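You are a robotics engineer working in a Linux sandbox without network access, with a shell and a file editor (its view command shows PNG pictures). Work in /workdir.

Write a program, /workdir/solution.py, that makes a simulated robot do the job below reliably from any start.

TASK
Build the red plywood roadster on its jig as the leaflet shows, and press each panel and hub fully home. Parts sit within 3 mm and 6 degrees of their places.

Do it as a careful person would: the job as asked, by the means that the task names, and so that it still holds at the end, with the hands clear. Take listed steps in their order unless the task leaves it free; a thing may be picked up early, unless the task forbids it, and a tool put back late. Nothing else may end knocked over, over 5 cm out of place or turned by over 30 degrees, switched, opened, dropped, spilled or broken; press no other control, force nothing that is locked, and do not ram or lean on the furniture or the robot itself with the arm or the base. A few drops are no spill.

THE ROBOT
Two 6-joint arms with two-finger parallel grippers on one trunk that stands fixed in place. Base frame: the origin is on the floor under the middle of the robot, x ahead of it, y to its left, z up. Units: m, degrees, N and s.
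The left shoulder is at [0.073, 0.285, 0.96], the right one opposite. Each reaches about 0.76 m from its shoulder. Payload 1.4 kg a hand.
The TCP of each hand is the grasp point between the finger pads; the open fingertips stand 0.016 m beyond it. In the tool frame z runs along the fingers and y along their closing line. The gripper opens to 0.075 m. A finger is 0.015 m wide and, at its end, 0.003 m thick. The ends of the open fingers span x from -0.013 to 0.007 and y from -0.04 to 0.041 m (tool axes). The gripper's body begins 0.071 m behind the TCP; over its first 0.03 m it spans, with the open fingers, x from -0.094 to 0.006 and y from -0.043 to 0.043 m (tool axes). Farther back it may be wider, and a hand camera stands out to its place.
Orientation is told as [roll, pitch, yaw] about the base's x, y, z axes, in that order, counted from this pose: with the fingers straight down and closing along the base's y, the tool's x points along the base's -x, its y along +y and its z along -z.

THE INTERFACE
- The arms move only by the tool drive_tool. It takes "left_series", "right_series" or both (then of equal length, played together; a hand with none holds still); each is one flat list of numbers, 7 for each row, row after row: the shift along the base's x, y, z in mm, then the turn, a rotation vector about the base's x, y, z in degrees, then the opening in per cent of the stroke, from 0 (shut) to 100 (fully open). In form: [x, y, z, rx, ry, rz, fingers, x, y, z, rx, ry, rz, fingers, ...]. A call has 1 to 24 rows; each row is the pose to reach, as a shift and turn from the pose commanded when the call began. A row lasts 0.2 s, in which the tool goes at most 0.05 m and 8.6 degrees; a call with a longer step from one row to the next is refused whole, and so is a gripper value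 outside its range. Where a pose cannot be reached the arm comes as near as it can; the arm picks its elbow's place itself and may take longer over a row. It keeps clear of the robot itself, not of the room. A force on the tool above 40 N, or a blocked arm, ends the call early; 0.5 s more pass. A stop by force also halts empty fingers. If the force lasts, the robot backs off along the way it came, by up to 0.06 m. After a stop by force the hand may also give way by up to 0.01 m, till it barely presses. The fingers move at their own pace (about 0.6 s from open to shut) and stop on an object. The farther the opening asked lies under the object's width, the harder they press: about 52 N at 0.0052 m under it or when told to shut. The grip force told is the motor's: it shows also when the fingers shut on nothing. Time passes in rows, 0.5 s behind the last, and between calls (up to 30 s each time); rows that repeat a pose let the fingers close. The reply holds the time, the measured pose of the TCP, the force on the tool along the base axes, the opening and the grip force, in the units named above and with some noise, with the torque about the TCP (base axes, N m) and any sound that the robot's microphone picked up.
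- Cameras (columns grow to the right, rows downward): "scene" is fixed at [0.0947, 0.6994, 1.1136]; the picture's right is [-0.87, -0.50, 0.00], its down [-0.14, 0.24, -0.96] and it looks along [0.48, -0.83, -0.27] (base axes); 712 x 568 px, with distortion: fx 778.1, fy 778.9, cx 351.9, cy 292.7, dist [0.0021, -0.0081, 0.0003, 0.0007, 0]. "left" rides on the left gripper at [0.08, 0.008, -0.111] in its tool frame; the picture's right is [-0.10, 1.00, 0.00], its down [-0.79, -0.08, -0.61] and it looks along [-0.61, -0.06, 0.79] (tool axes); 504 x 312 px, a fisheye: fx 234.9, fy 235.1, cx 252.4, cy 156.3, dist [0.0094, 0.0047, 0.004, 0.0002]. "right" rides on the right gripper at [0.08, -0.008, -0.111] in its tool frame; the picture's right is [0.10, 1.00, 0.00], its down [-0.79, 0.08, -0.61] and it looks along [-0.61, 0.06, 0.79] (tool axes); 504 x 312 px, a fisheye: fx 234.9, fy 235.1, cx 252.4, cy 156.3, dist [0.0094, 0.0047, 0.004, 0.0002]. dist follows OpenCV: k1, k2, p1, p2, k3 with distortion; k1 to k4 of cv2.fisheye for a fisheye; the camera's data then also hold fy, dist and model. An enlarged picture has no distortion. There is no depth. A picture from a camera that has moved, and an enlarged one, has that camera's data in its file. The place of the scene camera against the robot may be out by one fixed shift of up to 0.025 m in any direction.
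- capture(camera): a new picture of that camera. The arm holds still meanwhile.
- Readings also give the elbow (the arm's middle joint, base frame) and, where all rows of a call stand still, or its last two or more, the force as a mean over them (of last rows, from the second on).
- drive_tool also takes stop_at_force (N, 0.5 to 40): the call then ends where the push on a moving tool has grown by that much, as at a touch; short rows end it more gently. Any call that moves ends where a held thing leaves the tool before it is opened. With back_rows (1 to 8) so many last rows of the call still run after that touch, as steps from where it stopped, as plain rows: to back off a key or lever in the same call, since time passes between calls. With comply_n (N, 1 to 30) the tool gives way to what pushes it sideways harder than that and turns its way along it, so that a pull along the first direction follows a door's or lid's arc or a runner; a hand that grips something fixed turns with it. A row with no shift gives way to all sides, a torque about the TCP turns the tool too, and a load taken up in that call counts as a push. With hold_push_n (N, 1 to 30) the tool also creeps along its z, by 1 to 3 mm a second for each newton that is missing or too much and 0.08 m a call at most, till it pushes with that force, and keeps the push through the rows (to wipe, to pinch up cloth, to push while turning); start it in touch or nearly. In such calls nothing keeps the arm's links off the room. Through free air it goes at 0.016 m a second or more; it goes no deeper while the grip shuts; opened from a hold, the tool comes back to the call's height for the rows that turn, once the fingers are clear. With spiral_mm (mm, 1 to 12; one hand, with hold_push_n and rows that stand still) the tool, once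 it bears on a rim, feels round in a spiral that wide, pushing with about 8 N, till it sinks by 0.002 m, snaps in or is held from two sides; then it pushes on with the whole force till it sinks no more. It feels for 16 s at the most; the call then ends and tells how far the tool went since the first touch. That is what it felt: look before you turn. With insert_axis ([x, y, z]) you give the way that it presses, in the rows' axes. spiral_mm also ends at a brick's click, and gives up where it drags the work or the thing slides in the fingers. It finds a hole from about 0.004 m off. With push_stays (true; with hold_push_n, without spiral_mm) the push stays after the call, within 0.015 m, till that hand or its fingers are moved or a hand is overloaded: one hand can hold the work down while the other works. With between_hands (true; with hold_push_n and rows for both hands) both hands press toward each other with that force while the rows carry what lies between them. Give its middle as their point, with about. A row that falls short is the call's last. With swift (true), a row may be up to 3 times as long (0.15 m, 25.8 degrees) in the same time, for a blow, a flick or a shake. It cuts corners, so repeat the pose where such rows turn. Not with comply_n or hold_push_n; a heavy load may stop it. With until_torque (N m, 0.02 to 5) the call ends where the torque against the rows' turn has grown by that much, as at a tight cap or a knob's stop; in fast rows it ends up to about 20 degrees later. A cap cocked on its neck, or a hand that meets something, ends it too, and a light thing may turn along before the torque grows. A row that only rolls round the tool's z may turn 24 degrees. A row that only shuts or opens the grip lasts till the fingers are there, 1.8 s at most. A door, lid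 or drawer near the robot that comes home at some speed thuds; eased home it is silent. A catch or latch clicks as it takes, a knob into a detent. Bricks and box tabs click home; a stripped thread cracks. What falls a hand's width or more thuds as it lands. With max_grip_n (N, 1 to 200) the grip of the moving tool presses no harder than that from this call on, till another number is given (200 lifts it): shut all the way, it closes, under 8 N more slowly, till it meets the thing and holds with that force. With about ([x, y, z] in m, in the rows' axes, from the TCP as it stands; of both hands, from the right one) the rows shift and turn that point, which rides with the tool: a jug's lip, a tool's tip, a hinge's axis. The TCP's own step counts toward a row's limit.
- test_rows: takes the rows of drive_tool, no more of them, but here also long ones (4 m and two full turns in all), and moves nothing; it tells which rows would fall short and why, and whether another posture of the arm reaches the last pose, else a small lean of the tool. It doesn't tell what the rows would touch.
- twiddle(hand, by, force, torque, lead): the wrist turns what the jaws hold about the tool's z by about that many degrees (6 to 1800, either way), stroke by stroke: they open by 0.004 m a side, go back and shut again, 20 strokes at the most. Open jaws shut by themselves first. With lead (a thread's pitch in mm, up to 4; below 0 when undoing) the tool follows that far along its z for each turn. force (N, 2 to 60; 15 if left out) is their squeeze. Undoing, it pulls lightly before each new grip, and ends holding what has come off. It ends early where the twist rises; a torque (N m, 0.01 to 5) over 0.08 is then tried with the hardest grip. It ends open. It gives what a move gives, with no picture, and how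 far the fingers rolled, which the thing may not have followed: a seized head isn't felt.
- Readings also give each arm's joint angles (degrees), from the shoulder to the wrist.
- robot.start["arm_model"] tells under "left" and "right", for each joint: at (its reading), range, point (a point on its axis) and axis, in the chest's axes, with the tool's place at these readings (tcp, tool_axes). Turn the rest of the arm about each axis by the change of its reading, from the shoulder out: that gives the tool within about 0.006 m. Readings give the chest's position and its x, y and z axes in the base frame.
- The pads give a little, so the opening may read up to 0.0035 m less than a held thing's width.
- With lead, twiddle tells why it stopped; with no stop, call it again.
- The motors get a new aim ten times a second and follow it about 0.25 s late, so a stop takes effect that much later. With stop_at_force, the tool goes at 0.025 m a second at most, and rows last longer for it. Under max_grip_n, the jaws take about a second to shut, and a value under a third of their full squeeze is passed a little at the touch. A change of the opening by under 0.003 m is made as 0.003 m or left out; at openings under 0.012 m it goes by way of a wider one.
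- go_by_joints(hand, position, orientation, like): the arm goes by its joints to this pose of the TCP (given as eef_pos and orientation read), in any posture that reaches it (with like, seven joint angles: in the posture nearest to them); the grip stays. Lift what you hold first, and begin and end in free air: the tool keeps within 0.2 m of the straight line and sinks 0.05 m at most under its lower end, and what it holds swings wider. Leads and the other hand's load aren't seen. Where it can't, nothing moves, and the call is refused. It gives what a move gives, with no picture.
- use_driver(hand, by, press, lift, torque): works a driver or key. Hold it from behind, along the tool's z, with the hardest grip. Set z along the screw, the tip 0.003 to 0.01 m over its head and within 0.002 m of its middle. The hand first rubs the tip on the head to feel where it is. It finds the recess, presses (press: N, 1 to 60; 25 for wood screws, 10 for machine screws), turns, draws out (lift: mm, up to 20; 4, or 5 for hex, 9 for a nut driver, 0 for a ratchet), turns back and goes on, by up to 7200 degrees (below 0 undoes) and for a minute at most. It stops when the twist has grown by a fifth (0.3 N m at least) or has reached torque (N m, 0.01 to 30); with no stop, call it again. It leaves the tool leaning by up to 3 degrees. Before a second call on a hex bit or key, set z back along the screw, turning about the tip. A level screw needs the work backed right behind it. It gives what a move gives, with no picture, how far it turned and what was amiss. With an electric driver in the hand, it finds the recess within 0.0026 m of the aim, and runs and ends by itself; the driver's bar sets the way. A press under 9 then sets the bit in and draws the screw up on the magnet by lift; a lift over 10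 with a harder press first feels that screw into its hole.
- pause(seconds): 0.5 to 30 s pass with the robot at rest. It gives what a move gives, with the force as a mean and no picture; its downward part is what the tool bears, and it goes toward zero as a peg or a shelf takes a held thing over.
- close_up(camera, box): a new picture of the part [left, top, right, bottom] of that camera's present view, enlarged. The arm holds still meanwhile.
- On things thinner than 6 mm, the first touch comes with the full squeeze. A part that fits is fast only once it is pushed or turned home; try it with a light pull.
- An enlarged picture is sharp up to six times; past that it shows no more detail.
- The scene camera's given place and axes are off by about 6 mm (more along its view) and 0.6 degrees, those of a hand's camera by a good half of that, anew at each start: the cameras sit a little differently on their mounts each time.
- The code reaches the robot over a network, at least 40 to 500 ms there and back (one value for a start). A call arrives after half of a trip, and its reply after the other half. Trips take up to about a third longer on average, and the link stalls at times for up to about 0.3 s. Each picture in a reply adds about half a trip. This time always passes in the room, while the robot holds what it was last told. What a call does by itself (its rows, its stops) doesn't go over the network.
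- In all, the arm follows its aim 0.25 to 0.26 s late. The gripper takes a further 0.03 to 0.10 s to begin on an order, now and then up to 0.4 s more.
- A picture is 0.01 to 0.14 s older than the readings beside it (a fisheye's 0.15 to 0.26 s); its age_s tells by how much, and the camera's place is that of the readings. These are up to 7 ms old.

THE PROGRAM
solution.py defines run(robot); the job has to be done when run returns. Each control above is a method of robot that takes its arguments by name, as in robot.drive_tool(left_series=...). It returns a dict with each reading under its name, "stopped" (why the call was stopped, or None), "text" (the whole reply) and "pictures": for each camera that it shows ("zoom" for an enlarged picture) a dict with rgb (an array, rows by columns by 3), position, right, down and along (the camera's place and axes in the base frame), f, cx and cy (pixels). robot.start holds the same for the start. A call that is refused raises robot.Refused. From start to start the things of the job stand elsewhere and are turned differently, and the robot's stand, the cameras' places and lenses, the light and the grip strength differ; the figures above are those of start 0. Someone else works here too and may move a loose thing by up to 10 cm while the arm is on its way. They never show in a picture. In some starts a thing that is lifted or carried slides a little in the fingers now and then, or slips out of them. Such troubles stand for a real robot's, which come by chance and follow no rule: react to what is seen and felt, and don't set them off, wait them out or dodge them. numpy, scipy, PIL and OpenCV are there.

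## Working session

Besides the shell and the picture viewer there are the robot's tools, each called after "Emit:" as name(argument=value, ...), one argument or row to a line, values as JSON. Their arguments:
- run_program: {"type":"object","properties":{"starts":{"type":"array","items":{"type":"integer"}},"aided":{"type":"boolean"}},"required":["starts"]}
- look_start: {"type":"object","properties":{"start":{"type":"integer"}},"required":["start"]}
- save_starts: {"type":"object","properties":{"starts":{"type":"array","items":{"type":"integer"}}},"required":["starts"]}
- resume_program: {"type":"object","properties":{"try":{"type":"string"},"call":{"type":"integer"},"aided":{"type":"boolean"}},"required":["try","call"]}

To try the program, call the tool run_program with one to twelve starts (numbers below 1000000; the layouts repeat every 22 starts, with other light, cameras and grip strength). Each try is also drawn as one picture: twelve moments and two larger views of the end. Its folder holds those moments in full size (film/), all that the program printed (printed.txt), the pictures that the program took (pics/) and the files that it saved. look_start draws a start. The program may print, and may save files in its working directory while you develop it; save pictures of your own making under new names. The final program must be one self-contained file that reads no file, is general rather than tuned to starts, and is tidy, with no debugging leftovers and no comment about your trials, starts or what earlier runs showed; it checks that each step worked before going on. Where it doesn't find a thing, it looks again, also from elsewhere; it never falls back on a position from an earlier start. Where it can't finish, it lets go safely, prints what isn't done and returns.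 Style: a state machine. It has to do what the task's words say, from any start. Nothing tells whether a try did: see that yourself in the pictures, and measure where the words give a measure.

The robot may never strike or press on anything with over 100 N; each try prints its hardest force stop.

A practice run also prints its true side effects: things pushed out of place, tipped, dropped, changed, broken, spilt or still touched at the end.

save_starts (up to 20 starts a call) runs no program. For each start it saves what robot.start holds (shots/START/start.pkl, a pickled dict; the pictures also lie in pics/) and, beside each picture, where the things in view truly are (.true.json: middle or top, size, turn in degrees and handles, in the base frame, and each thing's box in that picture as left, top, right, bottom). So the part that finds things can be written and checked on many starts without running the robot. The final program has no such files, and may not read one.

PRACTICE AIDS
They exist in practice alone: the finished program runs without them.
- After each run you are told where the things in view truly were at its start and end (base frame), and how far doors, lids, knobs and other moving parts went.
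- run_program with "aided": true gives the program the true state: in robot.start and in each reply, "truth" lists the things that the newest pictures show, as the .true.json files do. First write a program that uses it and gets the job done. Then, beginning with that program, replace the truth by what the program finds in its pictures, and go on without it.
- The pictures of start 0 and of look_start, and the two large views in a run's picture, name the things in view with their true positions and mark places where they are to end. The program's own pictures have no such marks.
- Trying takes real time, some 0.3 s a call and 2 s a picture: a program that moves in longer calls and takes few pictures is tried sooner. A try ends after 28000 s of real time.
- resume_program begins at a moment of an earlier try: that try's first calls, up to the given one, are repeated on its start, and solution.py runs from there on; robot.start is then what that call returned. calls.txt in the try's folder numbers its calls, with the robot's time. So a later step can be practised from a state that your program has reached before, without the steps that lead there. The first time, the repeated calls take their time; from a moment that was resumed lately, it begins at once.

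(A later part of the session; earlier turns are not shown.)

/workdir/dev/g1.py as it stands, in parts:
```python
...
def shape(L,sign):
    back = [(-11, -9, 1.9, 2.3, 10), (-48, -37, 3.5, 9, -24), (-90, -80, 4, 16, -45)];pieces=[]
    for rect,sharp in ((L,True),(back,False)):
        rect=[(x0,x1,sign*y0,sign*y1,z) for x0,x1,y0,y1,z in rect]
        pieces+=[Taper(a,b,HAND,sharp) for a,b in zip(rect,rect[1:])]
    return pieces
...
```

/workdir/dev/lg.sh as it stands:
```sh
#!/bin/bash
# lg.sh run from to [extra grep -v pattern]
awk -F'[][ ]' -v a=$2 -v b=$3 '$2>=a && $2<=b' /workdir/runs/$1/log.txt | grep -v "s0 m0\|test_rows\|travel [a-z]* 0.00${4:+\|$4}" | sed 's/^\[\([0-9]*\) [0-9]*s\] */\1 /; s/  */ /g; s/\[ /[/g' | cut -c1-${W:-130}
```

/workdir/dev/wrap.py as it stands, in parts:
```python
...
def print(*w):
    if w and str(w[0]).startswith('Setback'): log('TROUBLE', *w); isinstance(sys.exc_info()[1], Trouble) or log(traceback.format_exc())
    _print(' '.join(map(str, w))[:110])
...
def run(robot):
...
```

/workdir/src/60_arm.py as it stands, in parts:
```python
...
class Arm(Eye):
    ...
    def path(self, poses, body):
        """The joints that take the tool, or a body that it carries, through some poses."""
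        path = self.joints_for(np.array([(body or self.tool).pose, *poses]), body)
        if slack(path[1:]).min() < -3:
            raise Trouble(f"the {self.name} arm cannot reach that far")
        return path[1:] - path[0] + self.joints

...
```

View /tmp/m.png

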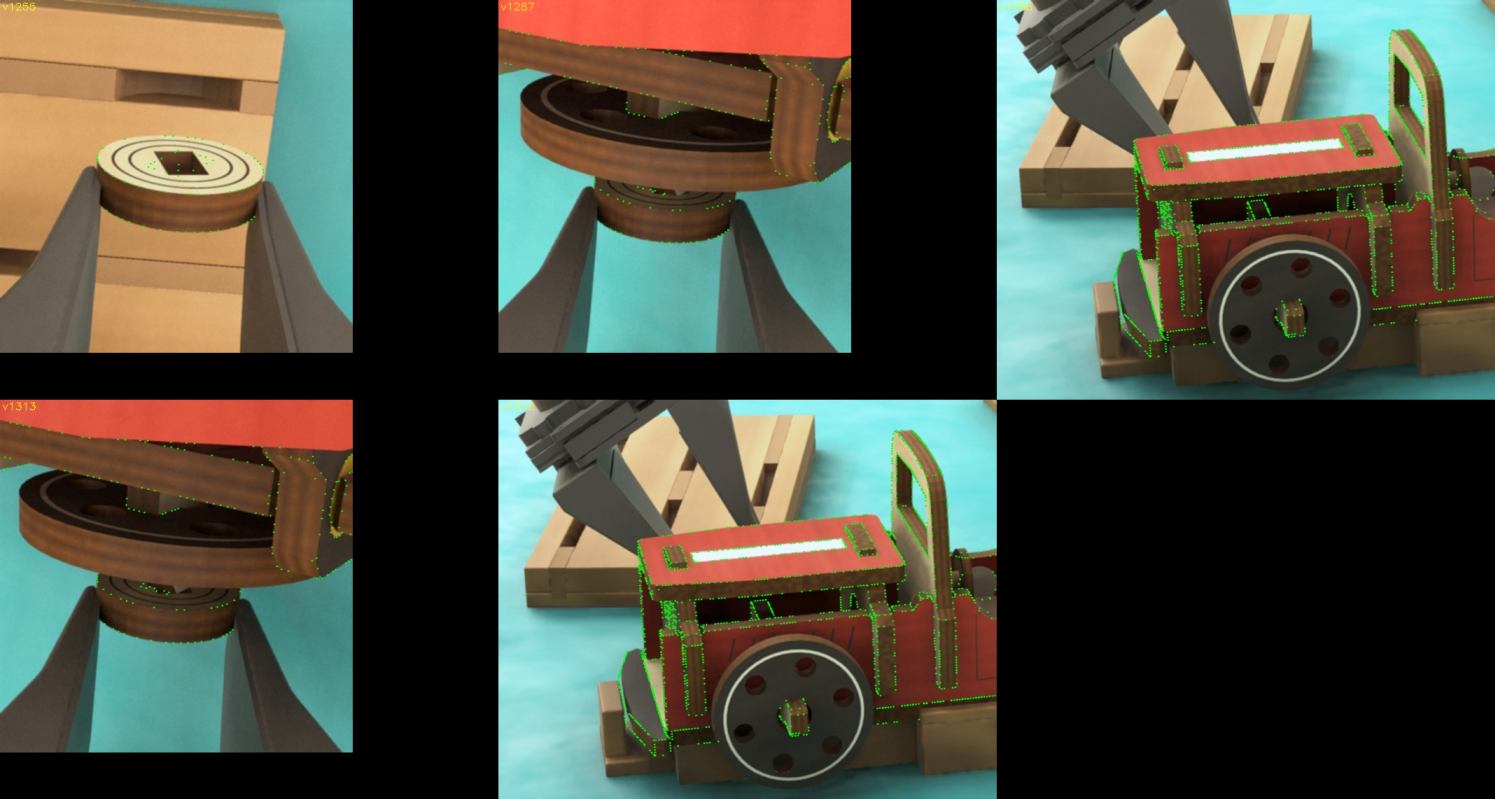

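```bash
cd /workdir/runs; python3 - <<'E'
import cv2,numpy as np,glob
def crop(run,n,box):
    a=cv2.imread(f'{run}/v{n:04d}.jpg'); x0,y0,x1,y1=box
    return cv2.resize(a[y0:y1,x0:x1],(720,480),interpolation=cv2.INTER_CUBIC)
ims=[crop('042_start109',1255,(120,170,390,350)),crop('042_start109',1283,(100,210,370,390)) if glob.glob('042_start109/v1283.jpg') else crop('042_start109',1282,(100,210,370,390)),crop('042_start109',1287,(100,210,370,390)),crop('042_start109',1313,(100,210,370,390))]
cv2.imwrite('/tmp/m.png',np.vstack([np.hstack(ims[:2]),np.hstack(ims[2:])]))
E
cd ..; W=170 dev/lg.sh 042_start109 1251 1288 | grep -v "chassis"
```

```text
1251 == width 24.10 26 [-0.53 -0.2 0.71 0.07 0.38 -0.06]
1253 STATE carry front left hub t=1682
1255 see hub S q0.94 s34 m1 [0.6 0.2 0.3 -0.1 -0.8 0.5]
1255 see hub Z q0.71 s72 m5 [-0.1 -0. 0.4 -3.8 0.7 -0.3]
1255 held off plan by [-0.72 0.67 0.58 0.43 -3.93 -0.52]
1255 ['right', 'right'] 7.19
1255 STATE offer front left hub t=1682
1263 see hub F q0.91 s47 m0 [0.2 0.1 -0.4 0.3 -0. 0.1]
1263 see hub S q0.49 s70 m0 [-0.1 -0.1 0.2 -0.1 0.4 -0. ]
1263 see hub Z q0.80 s101 m1 [-0.1 0. 0. -0.2 -0. -0.2]
1265 see wheel Z q0.87 s137 m2 [-0.3 0. -0.8 -0.1 -0.5 0.1]
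1265 wheel there 0.86 137.25
1268 see hub Z q0.54 s105 m0 [0. -0. 0. 0.3 -0.1 0.2]
1273 servo r [2.1 -2.7 -2.1 0.2 0.7 -0.8] -> [2. 2.6 3.1 0.2 -0.3 -0.3] n 5
1275 see hub Z q0.51 s50 m0 [0. -0. -0. -0.2 0.1 -0.1]
1280 servo r [1.8 3. 3.3 0.7 -0.6 -0.3] -> [0.6 0.7 1.4 0.2 -0.1 -0.1] n 5
1282 see hub Z q0.52 s81 m0 [-0. 0. 0. 0.3 0. 0.1]
1284 servo r [0.6 0.3 1.3 -0.1 -0.1 -0.3] -> [-0.3 0.4 0.1 -0.1 -0. -0.3] n 2
1284 STATE insert front left hub t=1715
1287 see hub Z q0.54 s49 m0 [-0.1 -0.1 0.2 -0.1 0.1 -0. ]
1287 gate 8.50 [1.6 8.1 -0.1 0.3 -0.1 -0.9] [1.5 4.37 -0.45]
1288 swept -1.00 0.50 [-1.2 8.7 -0. -0.1 0. -0.6] [0.45 -0.05 -0.77]
```

View /tmp/m.png

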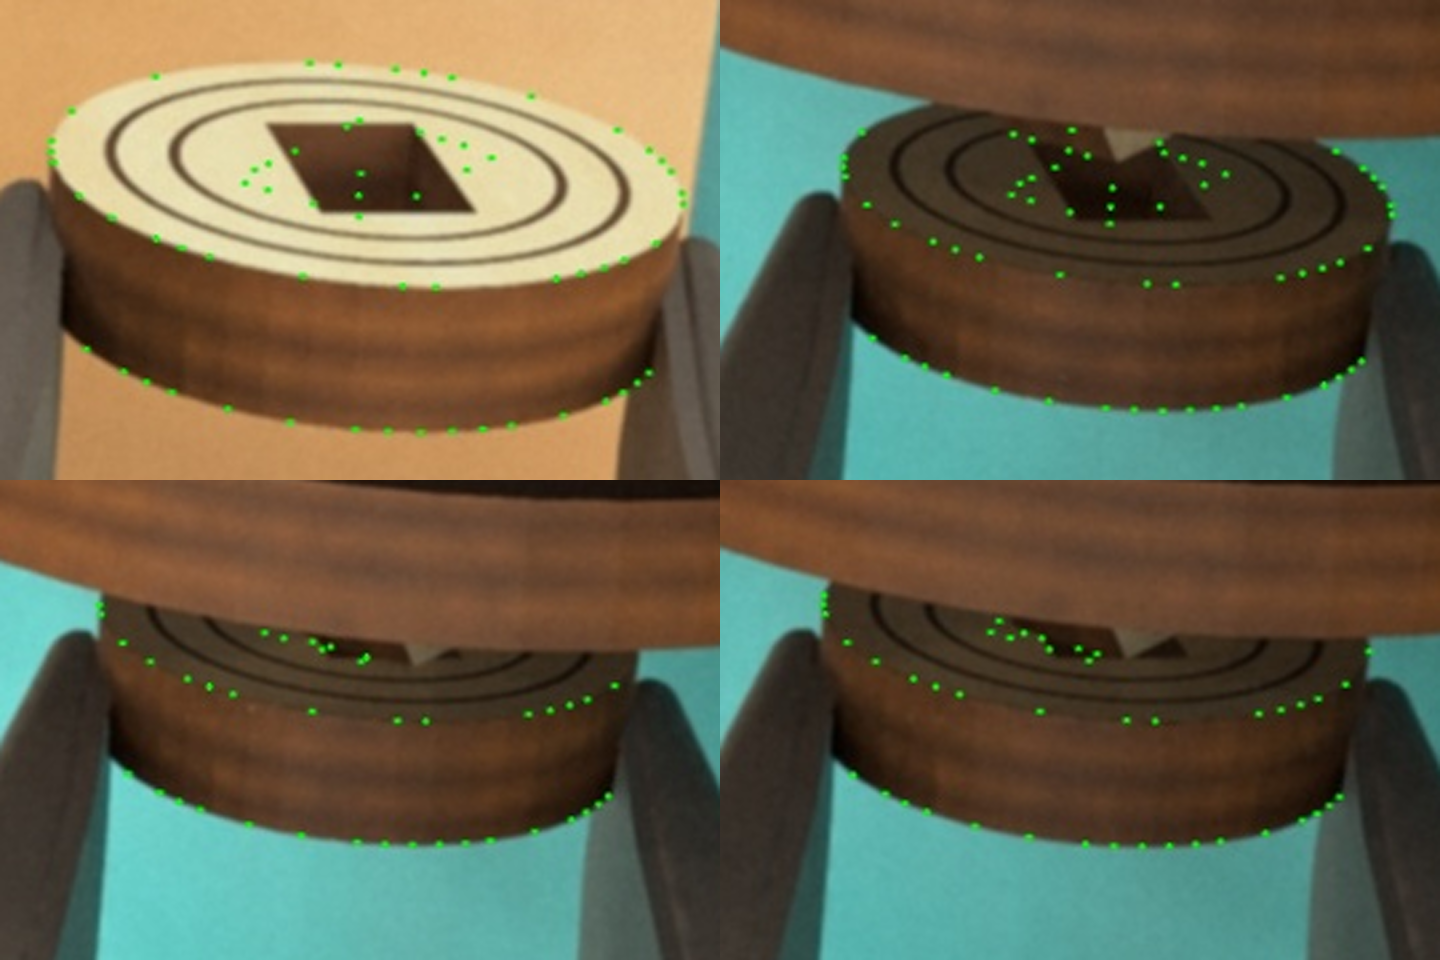

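```bash
cd /workdir/runs; ls 042_start109/v12[0-5]*.jpg | tr '\n' ' ' | sed 's/042_start109\///g'; python3 - <<'E'
import cv2,numpy as np,glob,os
def crop(run,n):
    a=cv2.imread(f'{run}/v{n:04d}.jpg'); a=cv2.resize(a,(480,480),interpolation=cv2.INTER_CUBIC); cv2.putText(a,run[-3:]+' '+str(n),(5,20),0,.7,(0,255,255),2); return a
ims=[crop('042_start101',n) for n in (1106,1117,1131)]
ns=sorted(int(os.path.basename(f)[1:5]) for f in glob.glob('042_start109/v12[0-5]*.jpg'))
ns=[n for n in ns if cv2.imread(f'042_start109/v{n:04d}.jpg').shape[:2]==(504,504)]
print(ns)
ims+=[crop('042_start109',n) for n in ns[1:7]]
cv2.imwrite('/tmp/m.png',np.vstack([np.hstack(ims[i:i+3]) for i in (0,3,6)]))
E
cd ..; W=170 dev/lg.sh 042_start109 1197 1251 | grep -v "rack"; cat src/80_cell.py
```

```text
v1201.jpg v1202.jpg v1203.jpg v1206.jpg v1207.jpg v1216.jpg v1217.jpg v1222.jpg v1223.jpg v1224.jpg v1227.jpg v1228.jpg v1236.jpg v1237.jpg v1243.jpg v1244.jpg v1245.jpg v1248.jpg v1249.jpg v1254.jpg v1255.jpg [1203, 1207, 1217, 1224, 1228, 1237, 1245, 1249, 1255]
1197 see chassis F q0.62 s523 m0 [0.3 -0. -0.1 0.1 -0.1 0.3]
1197 see chassis S q0.78 s596 m0 [-0. 0.2 -0. -0. 0.1 -0.1]
1197 see chassis Z q0.74 s213 m2 [0. 0. 0.3 -0. 0.1 -0. ]
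1197 see hub F q0.97 s13 m0 [-0. 0.1 -0. 0. 0. 0. ]
1197 see hub S q0.94 s85 m2 [-0. -0.3 -0. -0.1 0. -0.1]
1197 see hub Z q1.00 s26 m0 [0. -0. 0. -0. -0. 0.]
1197 == final rear right hub True True [0. -0. -0.1 -0.1 -0. -0. ]
1197 STATE choose rear right hub t=1584
1197 == front left hub 16.20 ['right', 'right']
1197 STATE spin front left hub t=1584
1203 see hub F q0.76 s13 m0 [-0.2 0.1 -0. -0. 0.1 0.1]
1203 see hub S q0.46 s36 m14 [-0.1 -0.4 0. -0. 0.4 -2.7]
1203 see hub Z q0.46 s63 m10 [-0.1 -0.3 1.1 -0.1 0.7 0.2]
1204 servo r [1.1 -0.2 2.2 0. -0.3 -0. ] -> [1.1 -0.2 2.2 0. -0.3 -0. ] n 0
1207 see hub S q0.59 s37 m1 [-0. -0.1 -0. 0. 0.2 -0.1]
1207 see hub Z q0.40 s40 m4 [0.1 0.4 0.2 -0. 0.3 0.2]
1210 servo r [1.5 1.3 -0.7 0. 0.3 0.7] -> [0.2 0.2 -0.6 -0. 0.3 0. ] n 3
1211 == width 5.00 6 [-0.07 -0.14 0.56 0.02 -0.29 -0.03]
1217 see hub S q0.58 s18 m0 [0.1 0.1 0. -0. 0.2 0. ]
1217 see hub Z q0.61 s39 m2 [-0.1 0.1 -0.6 0.2 -0.1 -0.1]
1217 spun [0. 0. 0. 50. -0. 0.] [0.03 0.09 -0.26 0.19 0.1 -0.04]
1217 STATE choose front left hub t=1619
1217 == front left hub 14.30 ['right', 'right']
1217 STATE spin front left hub t=1619
1224 see hub F q0.77 s16 m1 [0.4 0.1 0. 0. 0.1 -0.3]
1224 see hub S q0.66 s43 m10 [-0.6 0. -0. 0. 0.8 -0.8]
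1224 see hub Z q0.60 s37 m14 [-0.1 0.3 0. 0. 0. 0.7]
1225 servo r [1.5 2. 1.8 0.3 -0.3 0.2] -> [1.5 2. 1.8 0.3 -0.3 0.2] n 0
1228 see hub S q0.64 s38 m2 [-0.1 0. -0.1 0. 0.2 -0.1]
1228 see hub Z q0.79 s36 m2 [-0. -0.1 -0.4 -0.1 -0.1 0.2]
1230 servo r [1.5 2. -2.2 0.1 -0.3 0.5] -> [-0.4 0.8 0.4 -0.1 0.1 0.2] n 2
1231 == width 4.90 6 [0.26 -0.7 -0.43 0.14 -0.1 -0.26]
1237 see hub S q0.75 s42 m1 [-0.3 0. -0.1 0.2 0.9 -0.7]
1237 see hub Z q0.38 s44 m9 BAD [0.9 -1.1 3.7 -2. 0.1 0.5]
1237 spun [0. -0. 0. 35. -0. 0.] [-0.28 -0.01 -0.09 0.19 0.87 -0.72]
1237 STATE choose front left hub t=1654
1237 == front left hub 12.70 ['right', 'right']
1237 STATE pick front left hub t=1654
1245 see hub F q0.88 s21 m0 [-0. -0. -0.1 -0.6 0.1 0. ]
1245 see hub S q0.79 s39 m0 [0. -0. -0.1 -0.1 -0. 0. ]
1245 see hub Z q0.71 s62 m2 [0. 0.1 0.1 -0.1 -0.1 0.2]
1246 servo r [-0.9 0.5 -1.5 -0.5 0.2 0. ] -> [-0.9 0.5 -1.5 -0.5 0.2 0. ] n 0
1249 see hub S q0.92 s19 m0 [0. -0. -0. 0. -0. -0.]
1249 see hub Z q0.63 s59 m1 [0. 0. -0. 0.2 -0.1 0.1]
1250 servo r [0.3 0.4 -2.6 0.1 -0.1 0.6] -> [0.7 -0. -0.5 0.1 -0.4 0. ] n 1
1251 == width 24.10 26 [-0.53 -0.2 0.71 0.07 0.38 -0.06]
# -------------------------------------------------------------------------------------------------------------- cell

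OUTLOOKS = [(390, 340, 1000, 0), (420, 340, 1010, 22), (400, 200, 990, 20), (430, 430, 970, 12), (480, 260, 960, 35)]
SURE_FIT, ROOM = 0.46, 30.0


def note(*words):
    pass


def widened(points, margin):
    return np.vstack([points + sign * margin * axis for sign in (-1, 1) for axis in (X, Y, Z)])


def verdict(fits):
    """The mean quality of some matches, each counted by its support."""
    weights = np.array([min(fit.support, 300) for fit in fits])
    return weights @ [fit.quality for fit in fits] / (weights.sum() + 2)


class Cell:
    """The robot in its workplace: free travel, and looking at things."""

    def __init__(self, robot):
        self.world = World()
        self.rig = Rig(robot, self.world)
        self.found, self.contents, self.calibrated = {}, dict(POCKETS), []

    def obstacles(self, *exempt):
        """Everything but the arms, what they hold, and some more bodies."""
        riding = [body for arm in self.rig.arms for body in arm.solids]
        return [body for body in self.world.scene if body not in riding and body not in exempt]

    def travel(self, arm, goal):
        """Takes an arm through free air to some joints, by a bow that keeps it clear, and slowly where it is narrow."""
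        if slack(goal) < -3:
            raise Trouble(f"the {arm.name} arm cannot reach that far")
        obstacles = self.obstacles() + self.rig.other(arm).solids
        shares = (1 - np.cos(np.linspace(0, np.pi, int(np.abs(goal - arm.joints).max() / 2.2) + 9)))[:, None] / 2
        homeward = REST - (arm.joints + goal) / 2
        bows = [-lift * np.eye(6)[1] for lift in (0, 4, 8, 14, 22)] + [share * homeward for share in (0.4, 0.7, 1)]
        bows += [np.nan_to_num(arm.joints_for(arm.tool_at(end) @ shift(0, 0, -back)) - end)
                 for end in (goal, arm.joints) for back in (40, 90)]

        def gap(joints):
            return clearance(arm.phantom(joints, arm.width, arm.load), obstacles, ROOM)

        first, last, best = gap(arm.joints), gap(goal), (np.inf,)
        for number in range(80):
            bow = bows[number] if number < len(bows) else best[1] + RANDOM.normal(0, (8, 8, 12, 15, 15, 20))
            ahead = np.clip((shares - 0.12) / 0.76, 0, 1) if bow.any() else shares
            path = arm.joints + ahead * (goal - arm.joints) + bow * np.minimum(1, 4 * np.minimum(shares, 1 - shares))
            lengths = norm(np.diff([arm.tool_at(joints)[:3, 3] for joints in path], axis=0))
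            run = np.r_[0, np.cumsum(lengths)]
            wanted = np.minimum(first + 0.3 * run, last + 0.3 * (run[-1] - run)).clip(0, ROOM) - 3
            lack, gaps = 100.0 * (slack(path).min() < min(slack(goal), slack(arm.joints), 1) - 1), []
            for joints, want in zip(path, wanted):
                if lack < best[0]:
                    gaps.append(gap(joints))
                    lack = max(lack, (want - gaps[-1]) * (1 + 3 * (gaps[-1] < 3)))
            if lack < min(best[0], 25) and not arm.can_aim(arm.leaning(path[1:], np.sign(np.diff(path, axis=0)))):
                lack += 25
            if lack < best[0]:
                best = lack, bow, path, lengths, np.maximum(gaps[1:], 0)
            if best[0] <= 0.1 * max(number - len(bows), 0):
                break
        lack, _, path, lengths, gaps = best
        if lack > 15 and min(np.abs(end - REST).max() for end in (arm.joints, goal)) > 4:
            self.rest(arm)
            return self.travel(arm, goal)
        if lack >= 25:
            raise Trouble(f"the {arm.name} arm finds no free way")
        note("  travel", arm.name, round(lack, 1), gaps.min().round(1))
        rows = np.r_[0, np.cumsum(np.maximum(lengths / (8 + 1.2 * gaps), np.abs(np.diff(path, axis=0)).max(1) / 5))]
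        moments = np.linspace(0, rows[-1], int(rows[-1]) + 3)[1:]
        arm.glide(np.transpose([np.interp(moments, rows, joint) for joint in path.T]))

    def rest(self, arm):
        if np.abs(arm.joints - REST).max() > 4:
            self.travel(arm, REST)

    def recognise(self, views, anchor, bodies=None, least=0.33):
        """Matches a body to views, and takes the result over if it is good; the less expected, the better it has to be."""
        fit = self.world.match(views, anchor, bodies)
        fit.good = fit.quality >= least + 0.012 * min(fit.surprise, 30) and fit.support >= 12
        fit.quality -= 0.012 * np.clip(fit.surprise - 10, 0, 20)
        if fit.good:
            self.world.accept(fit)
        return fit

    def group(self, body):
        return [body] + [member for member in self.world.carried(body) if member.shape is not None]

    def follow(self, views, body):
        """Matches a body with what it carries to some views; where they speak against it, once more on the guess that
        it has moved. Tells whether it was seen."""
        before = self.world.state()
        fits = [self.recognise([view], body, self.group(body)) for view in views]
        if verdict(fits) < 0.42 and max(fit.support for fit in fits) >= 25:
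            after = self.world.state()
            self.world.restore(before)
            if body.carrier is None:
                self.world.blur(body, (8, 8, 0), (0, 0, 5))
            elif body.carrier.name == "tool":
                self.world.shake(body, body.carrier.pose @ shift(PINCH), (3, 0.1, 3), (1.5, 9, 1.5))
            else:
                self.world.blur(body, 2, 3)
            order = np.argsort([-fit.support for fit in fits])
            anew = [self.recognise([views[k]], body, self.group(body), SURE_FIT) for k in order]
            if verdict(anew) > max(0.55, verdict(fits) + 0.15):
                return True
            self.world.restore(after)
        return verdict(fits) > 0.3 and any(fit.good for fit in fits)

    def calibrate(self, arm):
        """Finds how the camera sits on its mount, from the fingers that it sees."""
        for opening, depth in ((STROKE, -30), (34, -12)):
            arm.grip(opening)
            corners = [(7, side * (opening / 2 + 8), z) for side in (-1, 1) for z in (FINGERTIP + 3, depth)]
            self.recognise([arm.view(apply(arm.tool.pose, corners))], arm.jaws, arm.hand.fingers, 0.28)
        self.calibrated.append(arm)

    def suppose(self, kind, pose):
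        body = self.world.add(Body(kind, SHAPES[kind], pose), (12, 12, 0.5), (0.1, 0.1, 4))
        for name, local in self.contents[kind]:
            self.world.add(Body(name, SHAPES[name], local, body), *(STANDING if "rack" in kind else LYING))
        return body

    def mislay(self, holder):
        """Forgets where a rack or stand is, but not what is in it."""
        self.contents[holder.name] = [(part.name, part.usual) for part in self.world.carried(holder)]
        self.world.remove(self.found.pop(holder.name))

    def compare(self, view, kind, pose):
        """The better match to a view of a thing at a pose or turned half round, and the pose that this gives."""
        trials = []
        for half_turn in (0, 180):
            body = self.suppose(kind, pose @ turn(half_turn * Z))
            fit = self.world.match([view], body, self.group(body))
            trials.append((fit, view.camera.pose @ fit.seen))
            self.world.remove(body)
        fit, seen = max(trials, key=lambda trial: trial[0].quality * min(trial[0].support, 30))
        return fit, shift(*seen[:2, 3], TABLE_HEIGHT) @ turn(heading(seen[:, 0]) * Z)

    def discover(self, arm, view, kind):
        """Looks for a thing on the table in a wide view, and makes sure of it in an enlarged one."""
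        look = LOOKS[kind]
        support = look.support * (len(self.contents[kind]) + 1) / (len(POCKETS[kind]) + 1)
        for spot in places(colour_map(view, self.world.scene, look.height), look.size, look.inside, look.outside, 3):
            fit, pose = self.compare(view, kind, spot)
            if fit.quality > 0.5 and fit.support > 0.7 * support:
                corners = [(u, v, 20) for u, v in np.array(rectangle(-0.6, 0.6, -0.6, 0.6)) * look.size]
                fit, pose = self.compare(arm.view(apply(pose, corners)), kind, pose)
                note("  discover", kind, round(fit.quality, 2), round(fit.support), pose[:2, 3])
                if fit.quality > look.quality and fit.support > 1.3 * support:
                    fit.anchor = self.found[kind] = self.suppose(kind, pose)
                    self.world.accept(fit)
                    return

    def look_out(self, arm, outlook):
        """Takes a wide view of the table from an outlook, and brings what is known up to date with it."""
        x, y, z, tilt = outlook
        self.travel(arm, arm.joints_for(shift(x, y * arm.side, z) @ turn(-tilt * Y) @ DOWN))
        arm.grip(12)
        view = arm.view()
        for body in self.found.values():
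            self.recognise([view], body, self.group(body), SURE_FIT)
        return view

    def missing(self):
        return [kind for kind in LOOKS if kind not in self.found and self.contents[kind]]

    def look_round(self):
        """Finds the jig, the racks and the stands that are missing, from as many outlooks as it takes."""
        for outlook, arm in itertools.product(OUTLOOKS, self.rig.arms[::-1]):
            if self.missing() or arm not in self.calibrated:
                view = self.look_out(arm, outlook)
                for kind in self.missing():
                    if kind == "jig" or "jig" in self.found:
                        self.discover(arm, view, kind)
                if arm not in self.calibrated:
                    self.calibrate(arm)
        for arm in self.rig.arms:
            self.rest(arm)
        for body in self.found.values():
            points = np.vstack([member.probes for member in self.group(body)])
            self.recognise([self.rig.overseer.view(widened(points, 12))], body, self.group(body), SURE_FIT)

    def close_views(self, points):
        """Enlarged views of some points, from all the cameras that have them in sight."""
        eyes = sorted(self.rig.arms, key=lambda arm: norm(arm.tool.pose[:3, 3] - points.mean(0))) + [self.rig.overseer]
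        return [eye.view(points) for eye in eyes if eye.lens.shows(eye.lens.project(points.mean(0)), 15)]

    def confirm(self, part, poses, views):
        """Tries poses of a part against some views, and keeps the best if it fits."""
        before = self.world.state()
        trials = [(0.5, before)]
        for pose in poses:
            self.world.put(part, part.carrier, pose, 3, 7)
            fits = [self.recognise([view], part, least=0.38) for view in views]
            if any(fit.good for fit in fits):
                fits = [self.recognise([view], part, least=0.38) for view in views]
            support = sum(fit.support for fit in fits)
            trials.append((verdict(fits) * support / (support + 20), self.world.state()))
            note("  confirm", trials[-1][0], round(support), part.middle, part.pose[2, :3])
            self.world.restore(before)
        best = max(trials, key=lambda trial: trial[0])[1]
        self.world.restore(best)
        return best is not before

    def seek(self, part, near):
        """Looks all over the table for a part that has got lost near some point, from as many outlooks as it takes."""
        far, radius = max(650, self.found["jig"].pose[0, 3] + 170), part.shape.radius
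        for outlook in OUTLOOKS:
            views = [self.look_out(arm, outlook) for arm in self.rig.arms] + [self.rig.overseer.view()]
            clues, relief = [Clues(view, self.world.scene, far) for view in views], Relief(self.obstacles())
            for _ in range(4):
                for rough in stray_poses(clues, relief, part.shape, near, 250)[:1]:
                    spot = apply(rough, part.shape.middle)
                    views = self.close_views(widened(spot[None], radius + 25))
                    closer = [Clues(view, self.world.scene, far) for view in views]
                    poses = stray_poses(closer, relief, part.shape, spot, radius + 15) if views else []
                    note("  spot", spot, len(poses))
                    if self.confirm(part, spins(part, distinct(part.shape, poses, 2 if radius < 20 else 6)), views):
                        self.lay(part, relief.laid(part))
                        return True
                    for clue in clues:
                        clue.dismiss(spot, min(radius + 6, 40))
        return False

    def lay(self, part, flat):
        """Takes a part to lie flat if it is seen nearly so."""
        off = difference(flat @ shift(part.shape.middle), part.pose @ shift(part.shape.middle))
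        note("  lay", off)
        if norm(off[:3]) < 3 and norm(off[3:]) < 3 + 60 / part.shape.radius:
            self.world.put(part, self.world.table, flat)
            self.world.shake(part, shift(part.middle), (3, 3, 0.2), (0.3, 0.3, 4))
```

View /tmp/m.png

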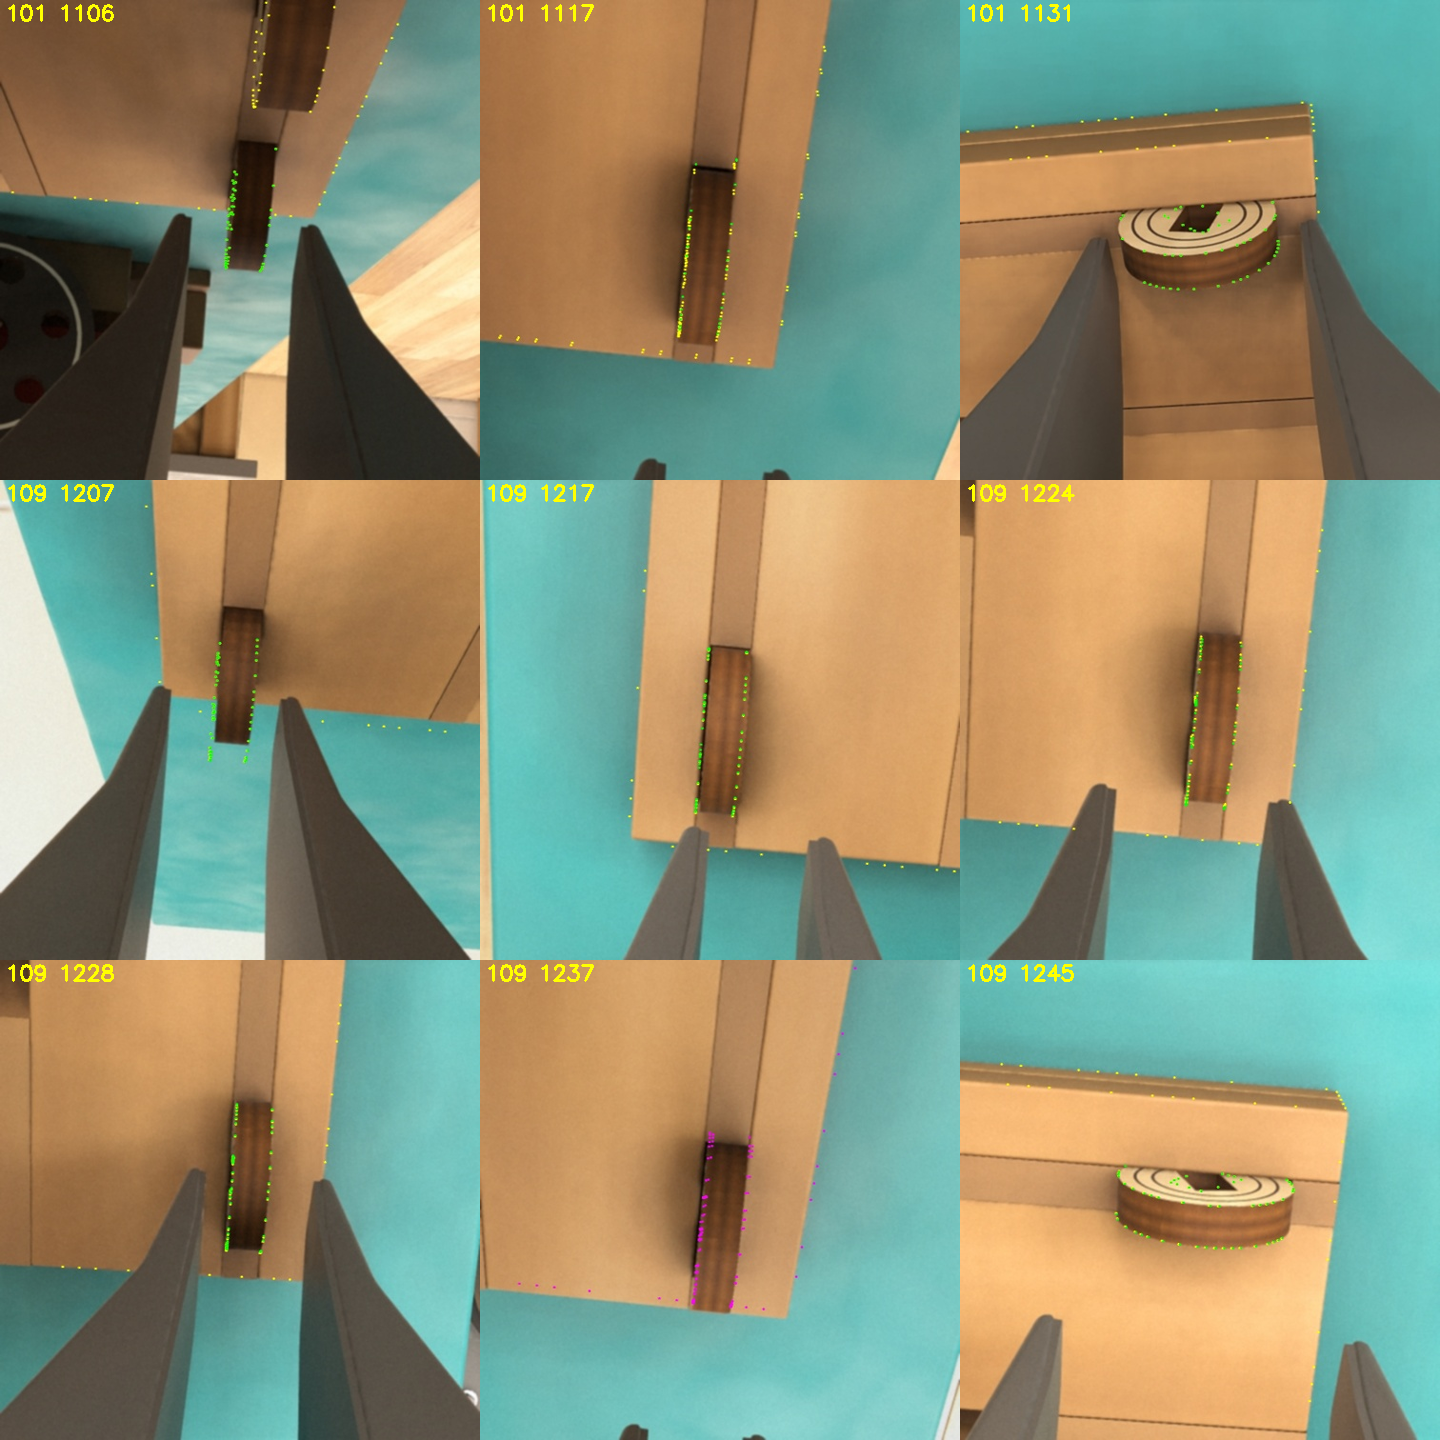

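```bash
cd /workdir; cat dev/lib.py; cat src/40_vision.py; grep -n "def spins" -A12 src/47_stray.py; cat src/50_world.py
```

```text
# loads the src files for offline work
import sys,json,os,glob,pickle,time
sys.path.insert(0,'/workdir/dev')
from mont import mont
UPTO=os.environ.get('UPTO','99')
for _f in sorted(glob.glob('/workdir/src/*.py')):
    if os.path.basename(_f)[:2]<=UPTO: exec(compile(open(_f).read(),_f,'exec'))
np.set_printoptions(precision=2,suppress=True,linewidth=170)
def ld(f):
    c=json.load(open(f[:-4]+'.json'))
    for k in ('position','right','down','along'): c[k]=np.array(c[k])
    c['rgb']=cv2.imread(f)[:,:,::-1].copy();return c
def campose(c):
    U,_,Vt=np.linalg.svd(np.array([c['right'],c['down'],c['along']]).T)
    T=np.eye(4);T[:3,:3]=U@Vt;T[:3,3]=np.array(c['position'])*1000;return T
def mkview(f,cam=None):
    c=ld(f);v=View(c,cam or Body('cam',None,campose(c)));v.raw=c['rgb'];return v
def overlay(view,scene,bodies,sc=2,col=(0,255,255),raw=None):
    im=cv2.resize(np.ascontiguousarray((view.raw if raw is None else raw)[:,:,::-1]).astype('u1'),None,fx=sc,fy=sc,interpolation=cv2.INTER_CUBIC)
    o=view.camera.pose[:3,3]
    if not bodies: return im
    pts=np.vstack([apply(b.pose,b.shape.points) for b in bodies]);px=view.project(pts);k=view.shows(px,0)
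    pts,px=pts[k],px[k];k=cast(scene,o,unit(pts-o))[0]>norm(pts-o)-.4
    for u,v in px[k]: cv2.circle(im,(int(((u+.5)*sc-.5)*16),int(((v+.5)*sc-.5)*16)),9,col,-1,cv2.LINE_AA,4)
    return im
def truth(s):
    th={}
    for cam in ('scene','left','right'):
        for t in json.load(open(f'/workdir/shots/{s}/pics/000_{cam}.true.json'))['things']: th[(t['name'],tuple(t['centre']))]=t
    return list(th.values())
def racks(s):
    th=truth(s);g=lambda n:[t for t in th if n in t['name']];c=lambda n:np.mean([t['centre'] for t in g(n)],0)*1000
    o={}
    o['side rack']=shift(*c('body side')[:2],740)@turn([0,0,g('body side')[0]['yaw']+180])
    o['panel rack']=shift(*c('cross wall')[:2],740)@turn([0,0,g('cross wall')[0]['yaw']+90])
    o['wheel rack']=shift(*c('road wheel')[:2],740)@turn([0,0,g('road wheel')[0]['yaw']+90])@shift(-21,0,0)
    o['engine cover']=shift(c('engine'))@turn([0,0,g('engine')[0]['yaw']+90])
    o['rear deck']=shift(c('rear deck'))@turn([0,0,g('rear deck')[0]['yaw']+90])
    return o

class _U(pickle.Unpickler):
    def persistent_load(s,p): return None if p[0] in ('robot','none') else SHAPES[p[1]] if p[0]=='shape' else globals()[p[1]]
def ck(f): return _U(open(f,'rb')).load()
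# ------------------------------------------------------------------------------------------------------------ vision

def tones(rgb):
    """Brightness and two colour ratios, on a scale that shade and colour cast only shift."""
    red, green, blue = np.moveaxis(np.log(np.maximum(rgb, 0) + 12.0), -1, 0)
    return np.stack([(red + green + blue) * 0.25, red - green, (blue - green) * 0.8], -1)


def agreement(seen, expected):
    """From 0 to 1: how well a change of tones across an edge agrees with the expected one."""
    seen_size, expected_size = norm(seen) + 1e-6, norm(expected) + 1e-6
    cosine = np.sum(seen * expected, -1) / (seen_size * expected_size)
    ratio = np.minimum(np.minimum(seen_size / expected_size * 1.8, expected_size / seen_size * 2.5), 1)
    return np.clip((cosine - 0.2) / 0.65, 0, 1) * ratio


class View:
    """A picture, with the camera that took it."""

    def __init__(self, picture, camera):
        self.camera = camera
        self.rgb = cv2.GaussianBlur(np.asarray(picture["rgb"], np.float32), (0, 0), 0.7)
        self.size = np.array(self.rgb.shape[1::-1])
        self.focal = np.array([picture["f"], picture.get("fy", picture["f"])])
        self.centre = np.array([picture["cx"], picture["cy"]]) - 0.5
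        self.bend = np.r_[np.asarray(picture["dist"])[::-1], 1] if picture.get("model") == "fisheye" else None

    def project(self, points):
        local = apply(inverse(self.camera.pose), points)
        if self.bend is None:
            return self.centre + self.focal * local[..., :2] / np.maximum(local[..., 2:], 1)
        angle = np.arctan2(norm(local[..., :2]), local[..., 2])[..., None]
        return self.centre + self.focal * unit(local[..., :2]) * angle * np.polyval(self.bend, angle ** 2)

    def rays(self, pixels):
        flat = (pixels - self.centre) / self.focal
        if self.bend is None:
            local = unit(np.c_[flat, np.ones(len(flat))])
        else:
            angle = radius = norm(flat)[:, None]
            for _ in range(5):
                angle = radius / np.polyval(self.bend, np.minimum(angle, 1.4) ** 2)
            local = np.c_[unit(flat) * np.sin(angle), np.cos(angle)]
        return local @ self.camera.pose[:3, :3].T

    def shows(self, pixels, margin=4):
        inside = (pixels > margin).all(-1) & (pixels < self.size - 1 - margin).all(-1)
        return inside if self.bend is None else inside & (norm((pixels - self.centre) / self.focal) < 1.05)

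    def sample(self, pixels, picture=None):
        pixels = pixels.astype(np.float32)
        return cv2.remap(self.rgb if picture is None else picture, pixels[..., 0], pixels[..., 1], cv2.INTER_LINEAR,
                         borderMode=cv2.BORDER_REPLICATE)


class Outline:
    """Points on the edges of some bodies that a view should show, with the change of tones expected across each."""

    def __init__(self, view, scene, bodies, gap=2.0, fine=False, cell=4):
        origin = view.camera.pose[:3, 3]
        kept = [body.shape.sharp | (not fine) for body in bodies]
        points = np.vstack([apply(body.pose, body.shape.points[keep]) for body, keep in zip(bodies, kept)])
        tangents = np.vstack([body.shape.tangents[keep] @ body.pose[:3, :3].T for body, keep in zip(bodies, kept)])
        owners = np.repeat(np.arange(len(bodies)), [keep.sum() for keep in kept])
        pixels = view.project(points)
        chosen = np.flatnonzero(view.shows(pixels))
        rays = points[chosen] - origin
        chosen = chosen[cast(scene, origin, unit(rays))[0] > norm(rays) - 0.4]
        along = view.project(points[chosen] + tangents[chosen]) - pixels[chosen]
        across = unit(along)[:, ::-1] * (1, -1)
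        keys = np.c_[pixels[chosen] // cell, np.round(np.arctan2(across[:, 1], across[:, 0]) % np.pi * 1.5)]
        first = np.unique(keys, axis=0, return_index=True)[1]
        chosen, across = chosen[first], across[first]

        offsets = np.array([-1.25, -0.4, 0.4, 1.25]) * gap
        probes = pixels[chosen, None] + offsets[:, None] * across[:, None]
        _, colour, normal, _ = cast(scene, origin, view.rays(probes.reshape(-1, 2)))
        tone = tones(shaded(colour, normal)).reshape(-1, 4, 3)
        step = tone[:, 2] - tone[:, 1]
        clutter = norm(tone[:, 0] - tone[:, 1]) + norm(tone[:, 3] - tone[:, 2])
        good = (norm(step) > 0.2) & (clutter < 0.5 * norm(step)) & (colour.reshape(-1, 4) != NOTHING).all(1)
        if not any(body.shape.slabs[0].face == HAND for body in bodies):
            good &= (colour.reshape(-1, 4) != HAND).all(1)
        chosen = chosen[good]

        self.view, self.gap = view, gap
        self.points, self.pixels, self.owners = points[chosen], pixels[chosen], owners[chosen]
        self.across, self.step = across[good], step[good]
        self.weights = np.clip(norm(self.step) / 0.7, 0, 1)
        self.slopes = np.stack([view.project(self.points + axis) - self.pixels for axis in (X, Y, Z)], -1)

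    def flow(self, pivot):
        """How each point moves in the picture when the bodies shift and turn about the pivot."""
        return np.concatenate([self.slopes, np.radians(np.cross((self.points - pivot)[:, None], self.slopes))], -1)

    def search(self, reach, count=4):
        """Finds the likeliest edges in the picture within reach of each point: their offsets and agreements."""
        margin = int(np.ceil(self.gap)) + 1
        steps = np.arange(-reach - margin, reach + margin + 1)
        line = self.pixels[:, None] + steps[:, None] * self.across[:, None]
        along = self.across[:, None, ::-1] * (1, -1)
        profile = sum(self.view.sample(line + side * along) for side in (-1, 0, 1)) / 3
        slope = norm(np.gradient(profile, axis=1))
        before, here, after = (slope[:, margin + k:len(steps) - margin + k] for k in (-1, 0, 1))
        tone, span = tones(profile), margin - 1
        seen = tone[:, margin + span:len(steps) - margin + span] - tone[:, margin - span:-margin - span]
        score = agreement(seen, self.step[:, None]) * ((here >= before) & (here > after))
        score *= self.view.shows(line[:, margin:-margin], 2)
        offset = steps[margin:-margin] + np.clip(0.5 * (after - before) / (2 * here - before - after + 1e-6), -1, 1)
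        best = np.argsort(-score, axis=1)[:, :count]
        self.offsets, self.scores = np.take_along_axis(offset, best, 1), np.take_along_axis(score, best, 1)
        return self

    def matches(self, tolerance):
        return (self.scores * np.exp(-0.5 * (self.offsets / tolerance) ** 2)).max(1)


def settle(outlines, pivot, doubt, done, start, widths):
    """The motion that brings outlines onto the edges found, given the doubt about a pose already moved by done."""
    rows = np.vstack([np.einsum("ni,nij->nj", outline.across, outline.flow(pivot)) for outline in outlines])
    offsets, scores, weights = (np.concatenate([getattr(outline, name) for outline in outlines])
                                for name in ("offsets", "scores", "weights"))
    prior, motion = np.linalg.inv(doubt), start
    worth = weights * min(0.3, 25 / weights.sum())
    for width in widths:
        misses = offsets - (rows @ motion)[:, None]
        belief = scores * np.exp(-0.5 * (misses / width) ** 2)
        belief *= (worth / (belief.sum(1) + 0.15) / (0.5 * width) ** 2)[:, None]
        information = rows.T @ (rows * belief.sum(1)[:, None]) + prior
        motion = motion + np.linalg.solve(information, rows.T @ (belief * misses).sum(1) - prior @ (motion + done))
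    misses = offsets - (rows @ motion)[:, None]
    quality = np.average((scores * np.exp(-0.5 * (misses / 1.2) ** 2)).max(1), weights=weights)
    return motion, quality, np.linalg.inv(information)


def first_guesses(outline, pivot, doubt, count):
    """Motions under which a whole outline lies on like edges of the picture, searched as wide as the doubt goes."""
    view, chosen = outline.view, np.random.default_rng(0).permutation(len(outline.pixels))[:260]
    flow, across, weights = outline.flow(pivot)[chosen], outline.across[chosen], outline.weights[chosen]
    mean = flow.mean(0)
    scatter = mean @ doubt @ mean.T
    gain = doubt @ mean.T @ np.linalg.inv(scatter)
    rest = doubt - gain @ mean @ doubt
    draws = np.random.default_rng(1).multivariate_normal(np.zeros(6), rest, 16, check_valid="ignore")
    strain = np.sqrt(np.mean(np.einsum("nij,kj->kni", flow, draws) ** 2))
    reach = 2.6 * np.sqrt(np.diag(scatter)) + 2
    stride = max(1.5, reach.max() / 18)
    draws = np.vstack([np.zeros(6), draws[:int(np.clip(8 * (strain / stride - 0.5), 0, 16))]])
    grid = np.stack(np.meshgrid(*[np.arange(-r, r + stride, stride) for r in reach]), -1).reshape(-1, 2)
    distance = np.einsum("ni,ij,nj->n", grid, np.linalg.inv(scatter + np.eye(2)), grid)
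    grid, distance = grid[distance < 9], distance[distance < 9]
    tone, span = tones(cv2.GaussianBlur(view.rgb, (0, 0), 0.45 * stride)), max(1.5, 0.9 * stride)
    found = []
    for draw in draws:
        pixels = (outline.pixels[chosen] + flow @ draw)[:, None] + grid
        seen = view.sample(pixels + span * across[:, None], tone) - view.sample(pixels - span * across[:, None], tone)
        score = weights @ agreement(seen, outline.step[chosen, None]) / weights.sum() - 0.004 * distance
        for _ in range(3):
            best = score.argmax()
            found.append((score[best], draw + gain @ grid[best]))
            score[norm(grid - grid[best]) < 2.5 * stride] = -1
    found.sort(key=lambda guess: -guess[0])
    return [motion for _, motion in found[:count]], stride


class Fit:
    """How well bodies matched a picture, on how much edge, and the doubt that is left."""

    def __init__(self, quality=0.0, support=0.0, doubt=None):
        self.quality, self.support, self.doubt, self.surprise = quality, support, doubt, 0.0


def align(views, scene, bodies, move, pivot, doubt, guesses=3):
    """Matches bodies to views. move(pose) is to displace the bodies against the cameras by that pose."""

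    def outlines(reach, fine):
        found = [Outline(view, scene, bodies, 1.5 if view.bend is not None else 2.0, fine) for view in views]
        return [outline.search(reach) for outline in found if len(outline.pixels) > 5]

    def refine(done, reach, widths, fine):
        found = outlines(reach, fine)
        if not found:
            return done, Fit()
        motion, quality, left = settle(found, pivot, doubt, done, np.zeros(6), widths)
        move(twist(motion, pivot))
        return done + motion, Fit(quality, sum(outline.weights.sum() for outline in found), left)

    found = outlines(2, False)
    if not found:
        return Fit()
    starts, stride = first_guesses(max(found, key=lambda outline: len(outline.pixels)), pivot, doubt, guesses)
    width = max(2.5, 1.3 * stride)
    trials = []
    for start in starts:
        move(twist(start, pivot))
        done, fit = refine(start, int(2.5 * width), np.geomspace(width, 1.2, 14), False)
        move(inverse(twist(done - start, pivot) @ twist(start, pivot)))
        trials.append((fit.quality - 0.004 * done @ np.linalg.solve(doubt, done), done))
        if fit.quality > 0.72:
            break
    done = max(trials, key=lambda trial: trial[0])[1]
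    move(twist(done, pivot))
    done, fit = refine(done, 6, np.geomspace(2.5, 1.0, 10), False)
    done, fit = refine(done, 3, np.geomspace(1.3, 0.8, 6), all(view.bend is None for view in views))
    fit.surprise = done @ np.linalg.solve(doubt, done)
    return fit


132:def spins(part, poses):
133-    """Some poses of a part; of a hub, with its hole turned every way, which its outline does not tell."""
134-    return [pose @ turn(angle * Y) for pose in poses for angle in range(0, 180 if part.name == "hub" else 1, 30)]
# ------------------------------------------------------------------------------------------------------------- world

class World:
    """The bodies known so far, with one covariance over the errors of their poses, each in the body's own frame."""

    def __init__(self):
        self.bodies, self.covariance = [], np.zeros((0, 0))
        self.table = self.add(Body("table", SHAPES["table"]))

    @property
    def scene(self):
        return [body for body in self.bodies if body.shape is not None]

    def add(self, body, shifts=0, turns=0):
        self.bodies.append(body)
        self.covariance = np.pad(self.covariance, (0, 6))
        self.blur(body, shifts, turns)
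        return body

    def remove(self, body):
        for child in self.carried(body):
            self.remove(child)
        self.covariance = np.delete(np.delete(self.covariance, self.rows(body), 0), self.rows(body), 1)
        self.bodies.remove(body)

    def state(self):
        return [(body, dict(vars(body))) for body in self.bodies], self.covariance.copy()

    def restore(self, state):
        for body, values in state[0]:
            vars(body).update(values)
        self.covariance = state[1].copy()

    def carried(self, carrier):
        return [body for body in self.bodies if body.carrier is carrier]

    def rows(self, body):
        start = 6 * self.bodies.index(body)
        return slice(start, start + 6)

    def blur(self, body, shifts, turns, keep=1.0):
        """Adds doubt about a body's pose along and about its own axes, keeping a share of what was known."""
        rows = self.rows(body)
        self.covariance[rows] *= keep
        self.covariance[:, rows] *= keep
        self.covariance[rows, rows] += spread(shifts, turns)

    def shake(self, body, about, shifts, turns):
        """Adds doubt about a body's pose along and about the axes of another pose."""
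        link = np.linalg.inv(body.effect(about[:3, 3]))
        self.covariance[self.rows(body), self.rows(body)] += link @ spread(shifts, turns, about) @ link.T

    def loosen(self, body, shifts, turns, keep):
        """Lets a body that wanders round its usual pose forget part of where it was."""
        body.local = moved(body.usual, keep * difference(body.local, body.usual))
        self.blur(body, *(np.sqrt(1 - keep ** 2) * np.asarray(size) for size in (shifts, turns)), keep)

    def put(self, body, carrier, pose, shifts=0.05, turns=0.05):
        body.carrier = carrier
        body.pose = pose
        self.blur(body, shifts, turns, keep=0)

    def effect(self, body, pivot):
        """How the errors of a body and its carriers move the body, as a motion about the pivot."""
        matrix = np.zeros((6, len(self.covariance)))
        while body is not None:
            matrix[:, self.rows(body)] = body.effect(pivot)
            body = body.carrier
        return matrix

    def doubt(self, body, against, pivot):
        link = self.effect(body, pivot) - self.effect(against, pivot)
        return link @ self.covariance @ link.T + spread(0.05, 0.02), link

    def match(self, views, anchor, bodies=None):
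        """Matches a body, or some that it carries, to views from one camera. Nothing is changed yet."""
        bodies, camera = bodies or [anchor], views[0].camera
        local, pivot = anchor.local, np.mean([body.middle for body in bodies], 0)

        def move(pose):
            anchor.pose = pose @ anchor.pose

        fit = align(views, self.scene, bodies, move, pivot, self.doubt(anchor, camera, pivot)[0])
        fit.anchor, fit.camera, fit.pivot, fit.seen = anchor, camera, pivot, inverse(camera.pose) @ anchor.pose
        anchor.local = local
        return fit

    def accept(self, fit):
        """Shares out what a match has shown among all the poses that were in doubt."""
        doubt, link = self.doubt(fit.anchor, fit.camera, fit.pivot)
        gain = self.covariance @ link.T @ np.linalg.inv(doubt)
        about = shift(fit.pivot)
        for _ in range(3):
            motion = difference(fit.camera.pose @ fit.seen @ inverse(fit.anchor.pose) @ about, about)
            for body, error in zip(self.bodies, (gain @ motion).reshape(-1, 6)):
                if error.any():
                    body.correct(error)
        self.covariance -= gain @ (doubt - fit.doubt) @ gain.T
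        self.covariance = (self.covariance + self.covariance.T) / 2
```

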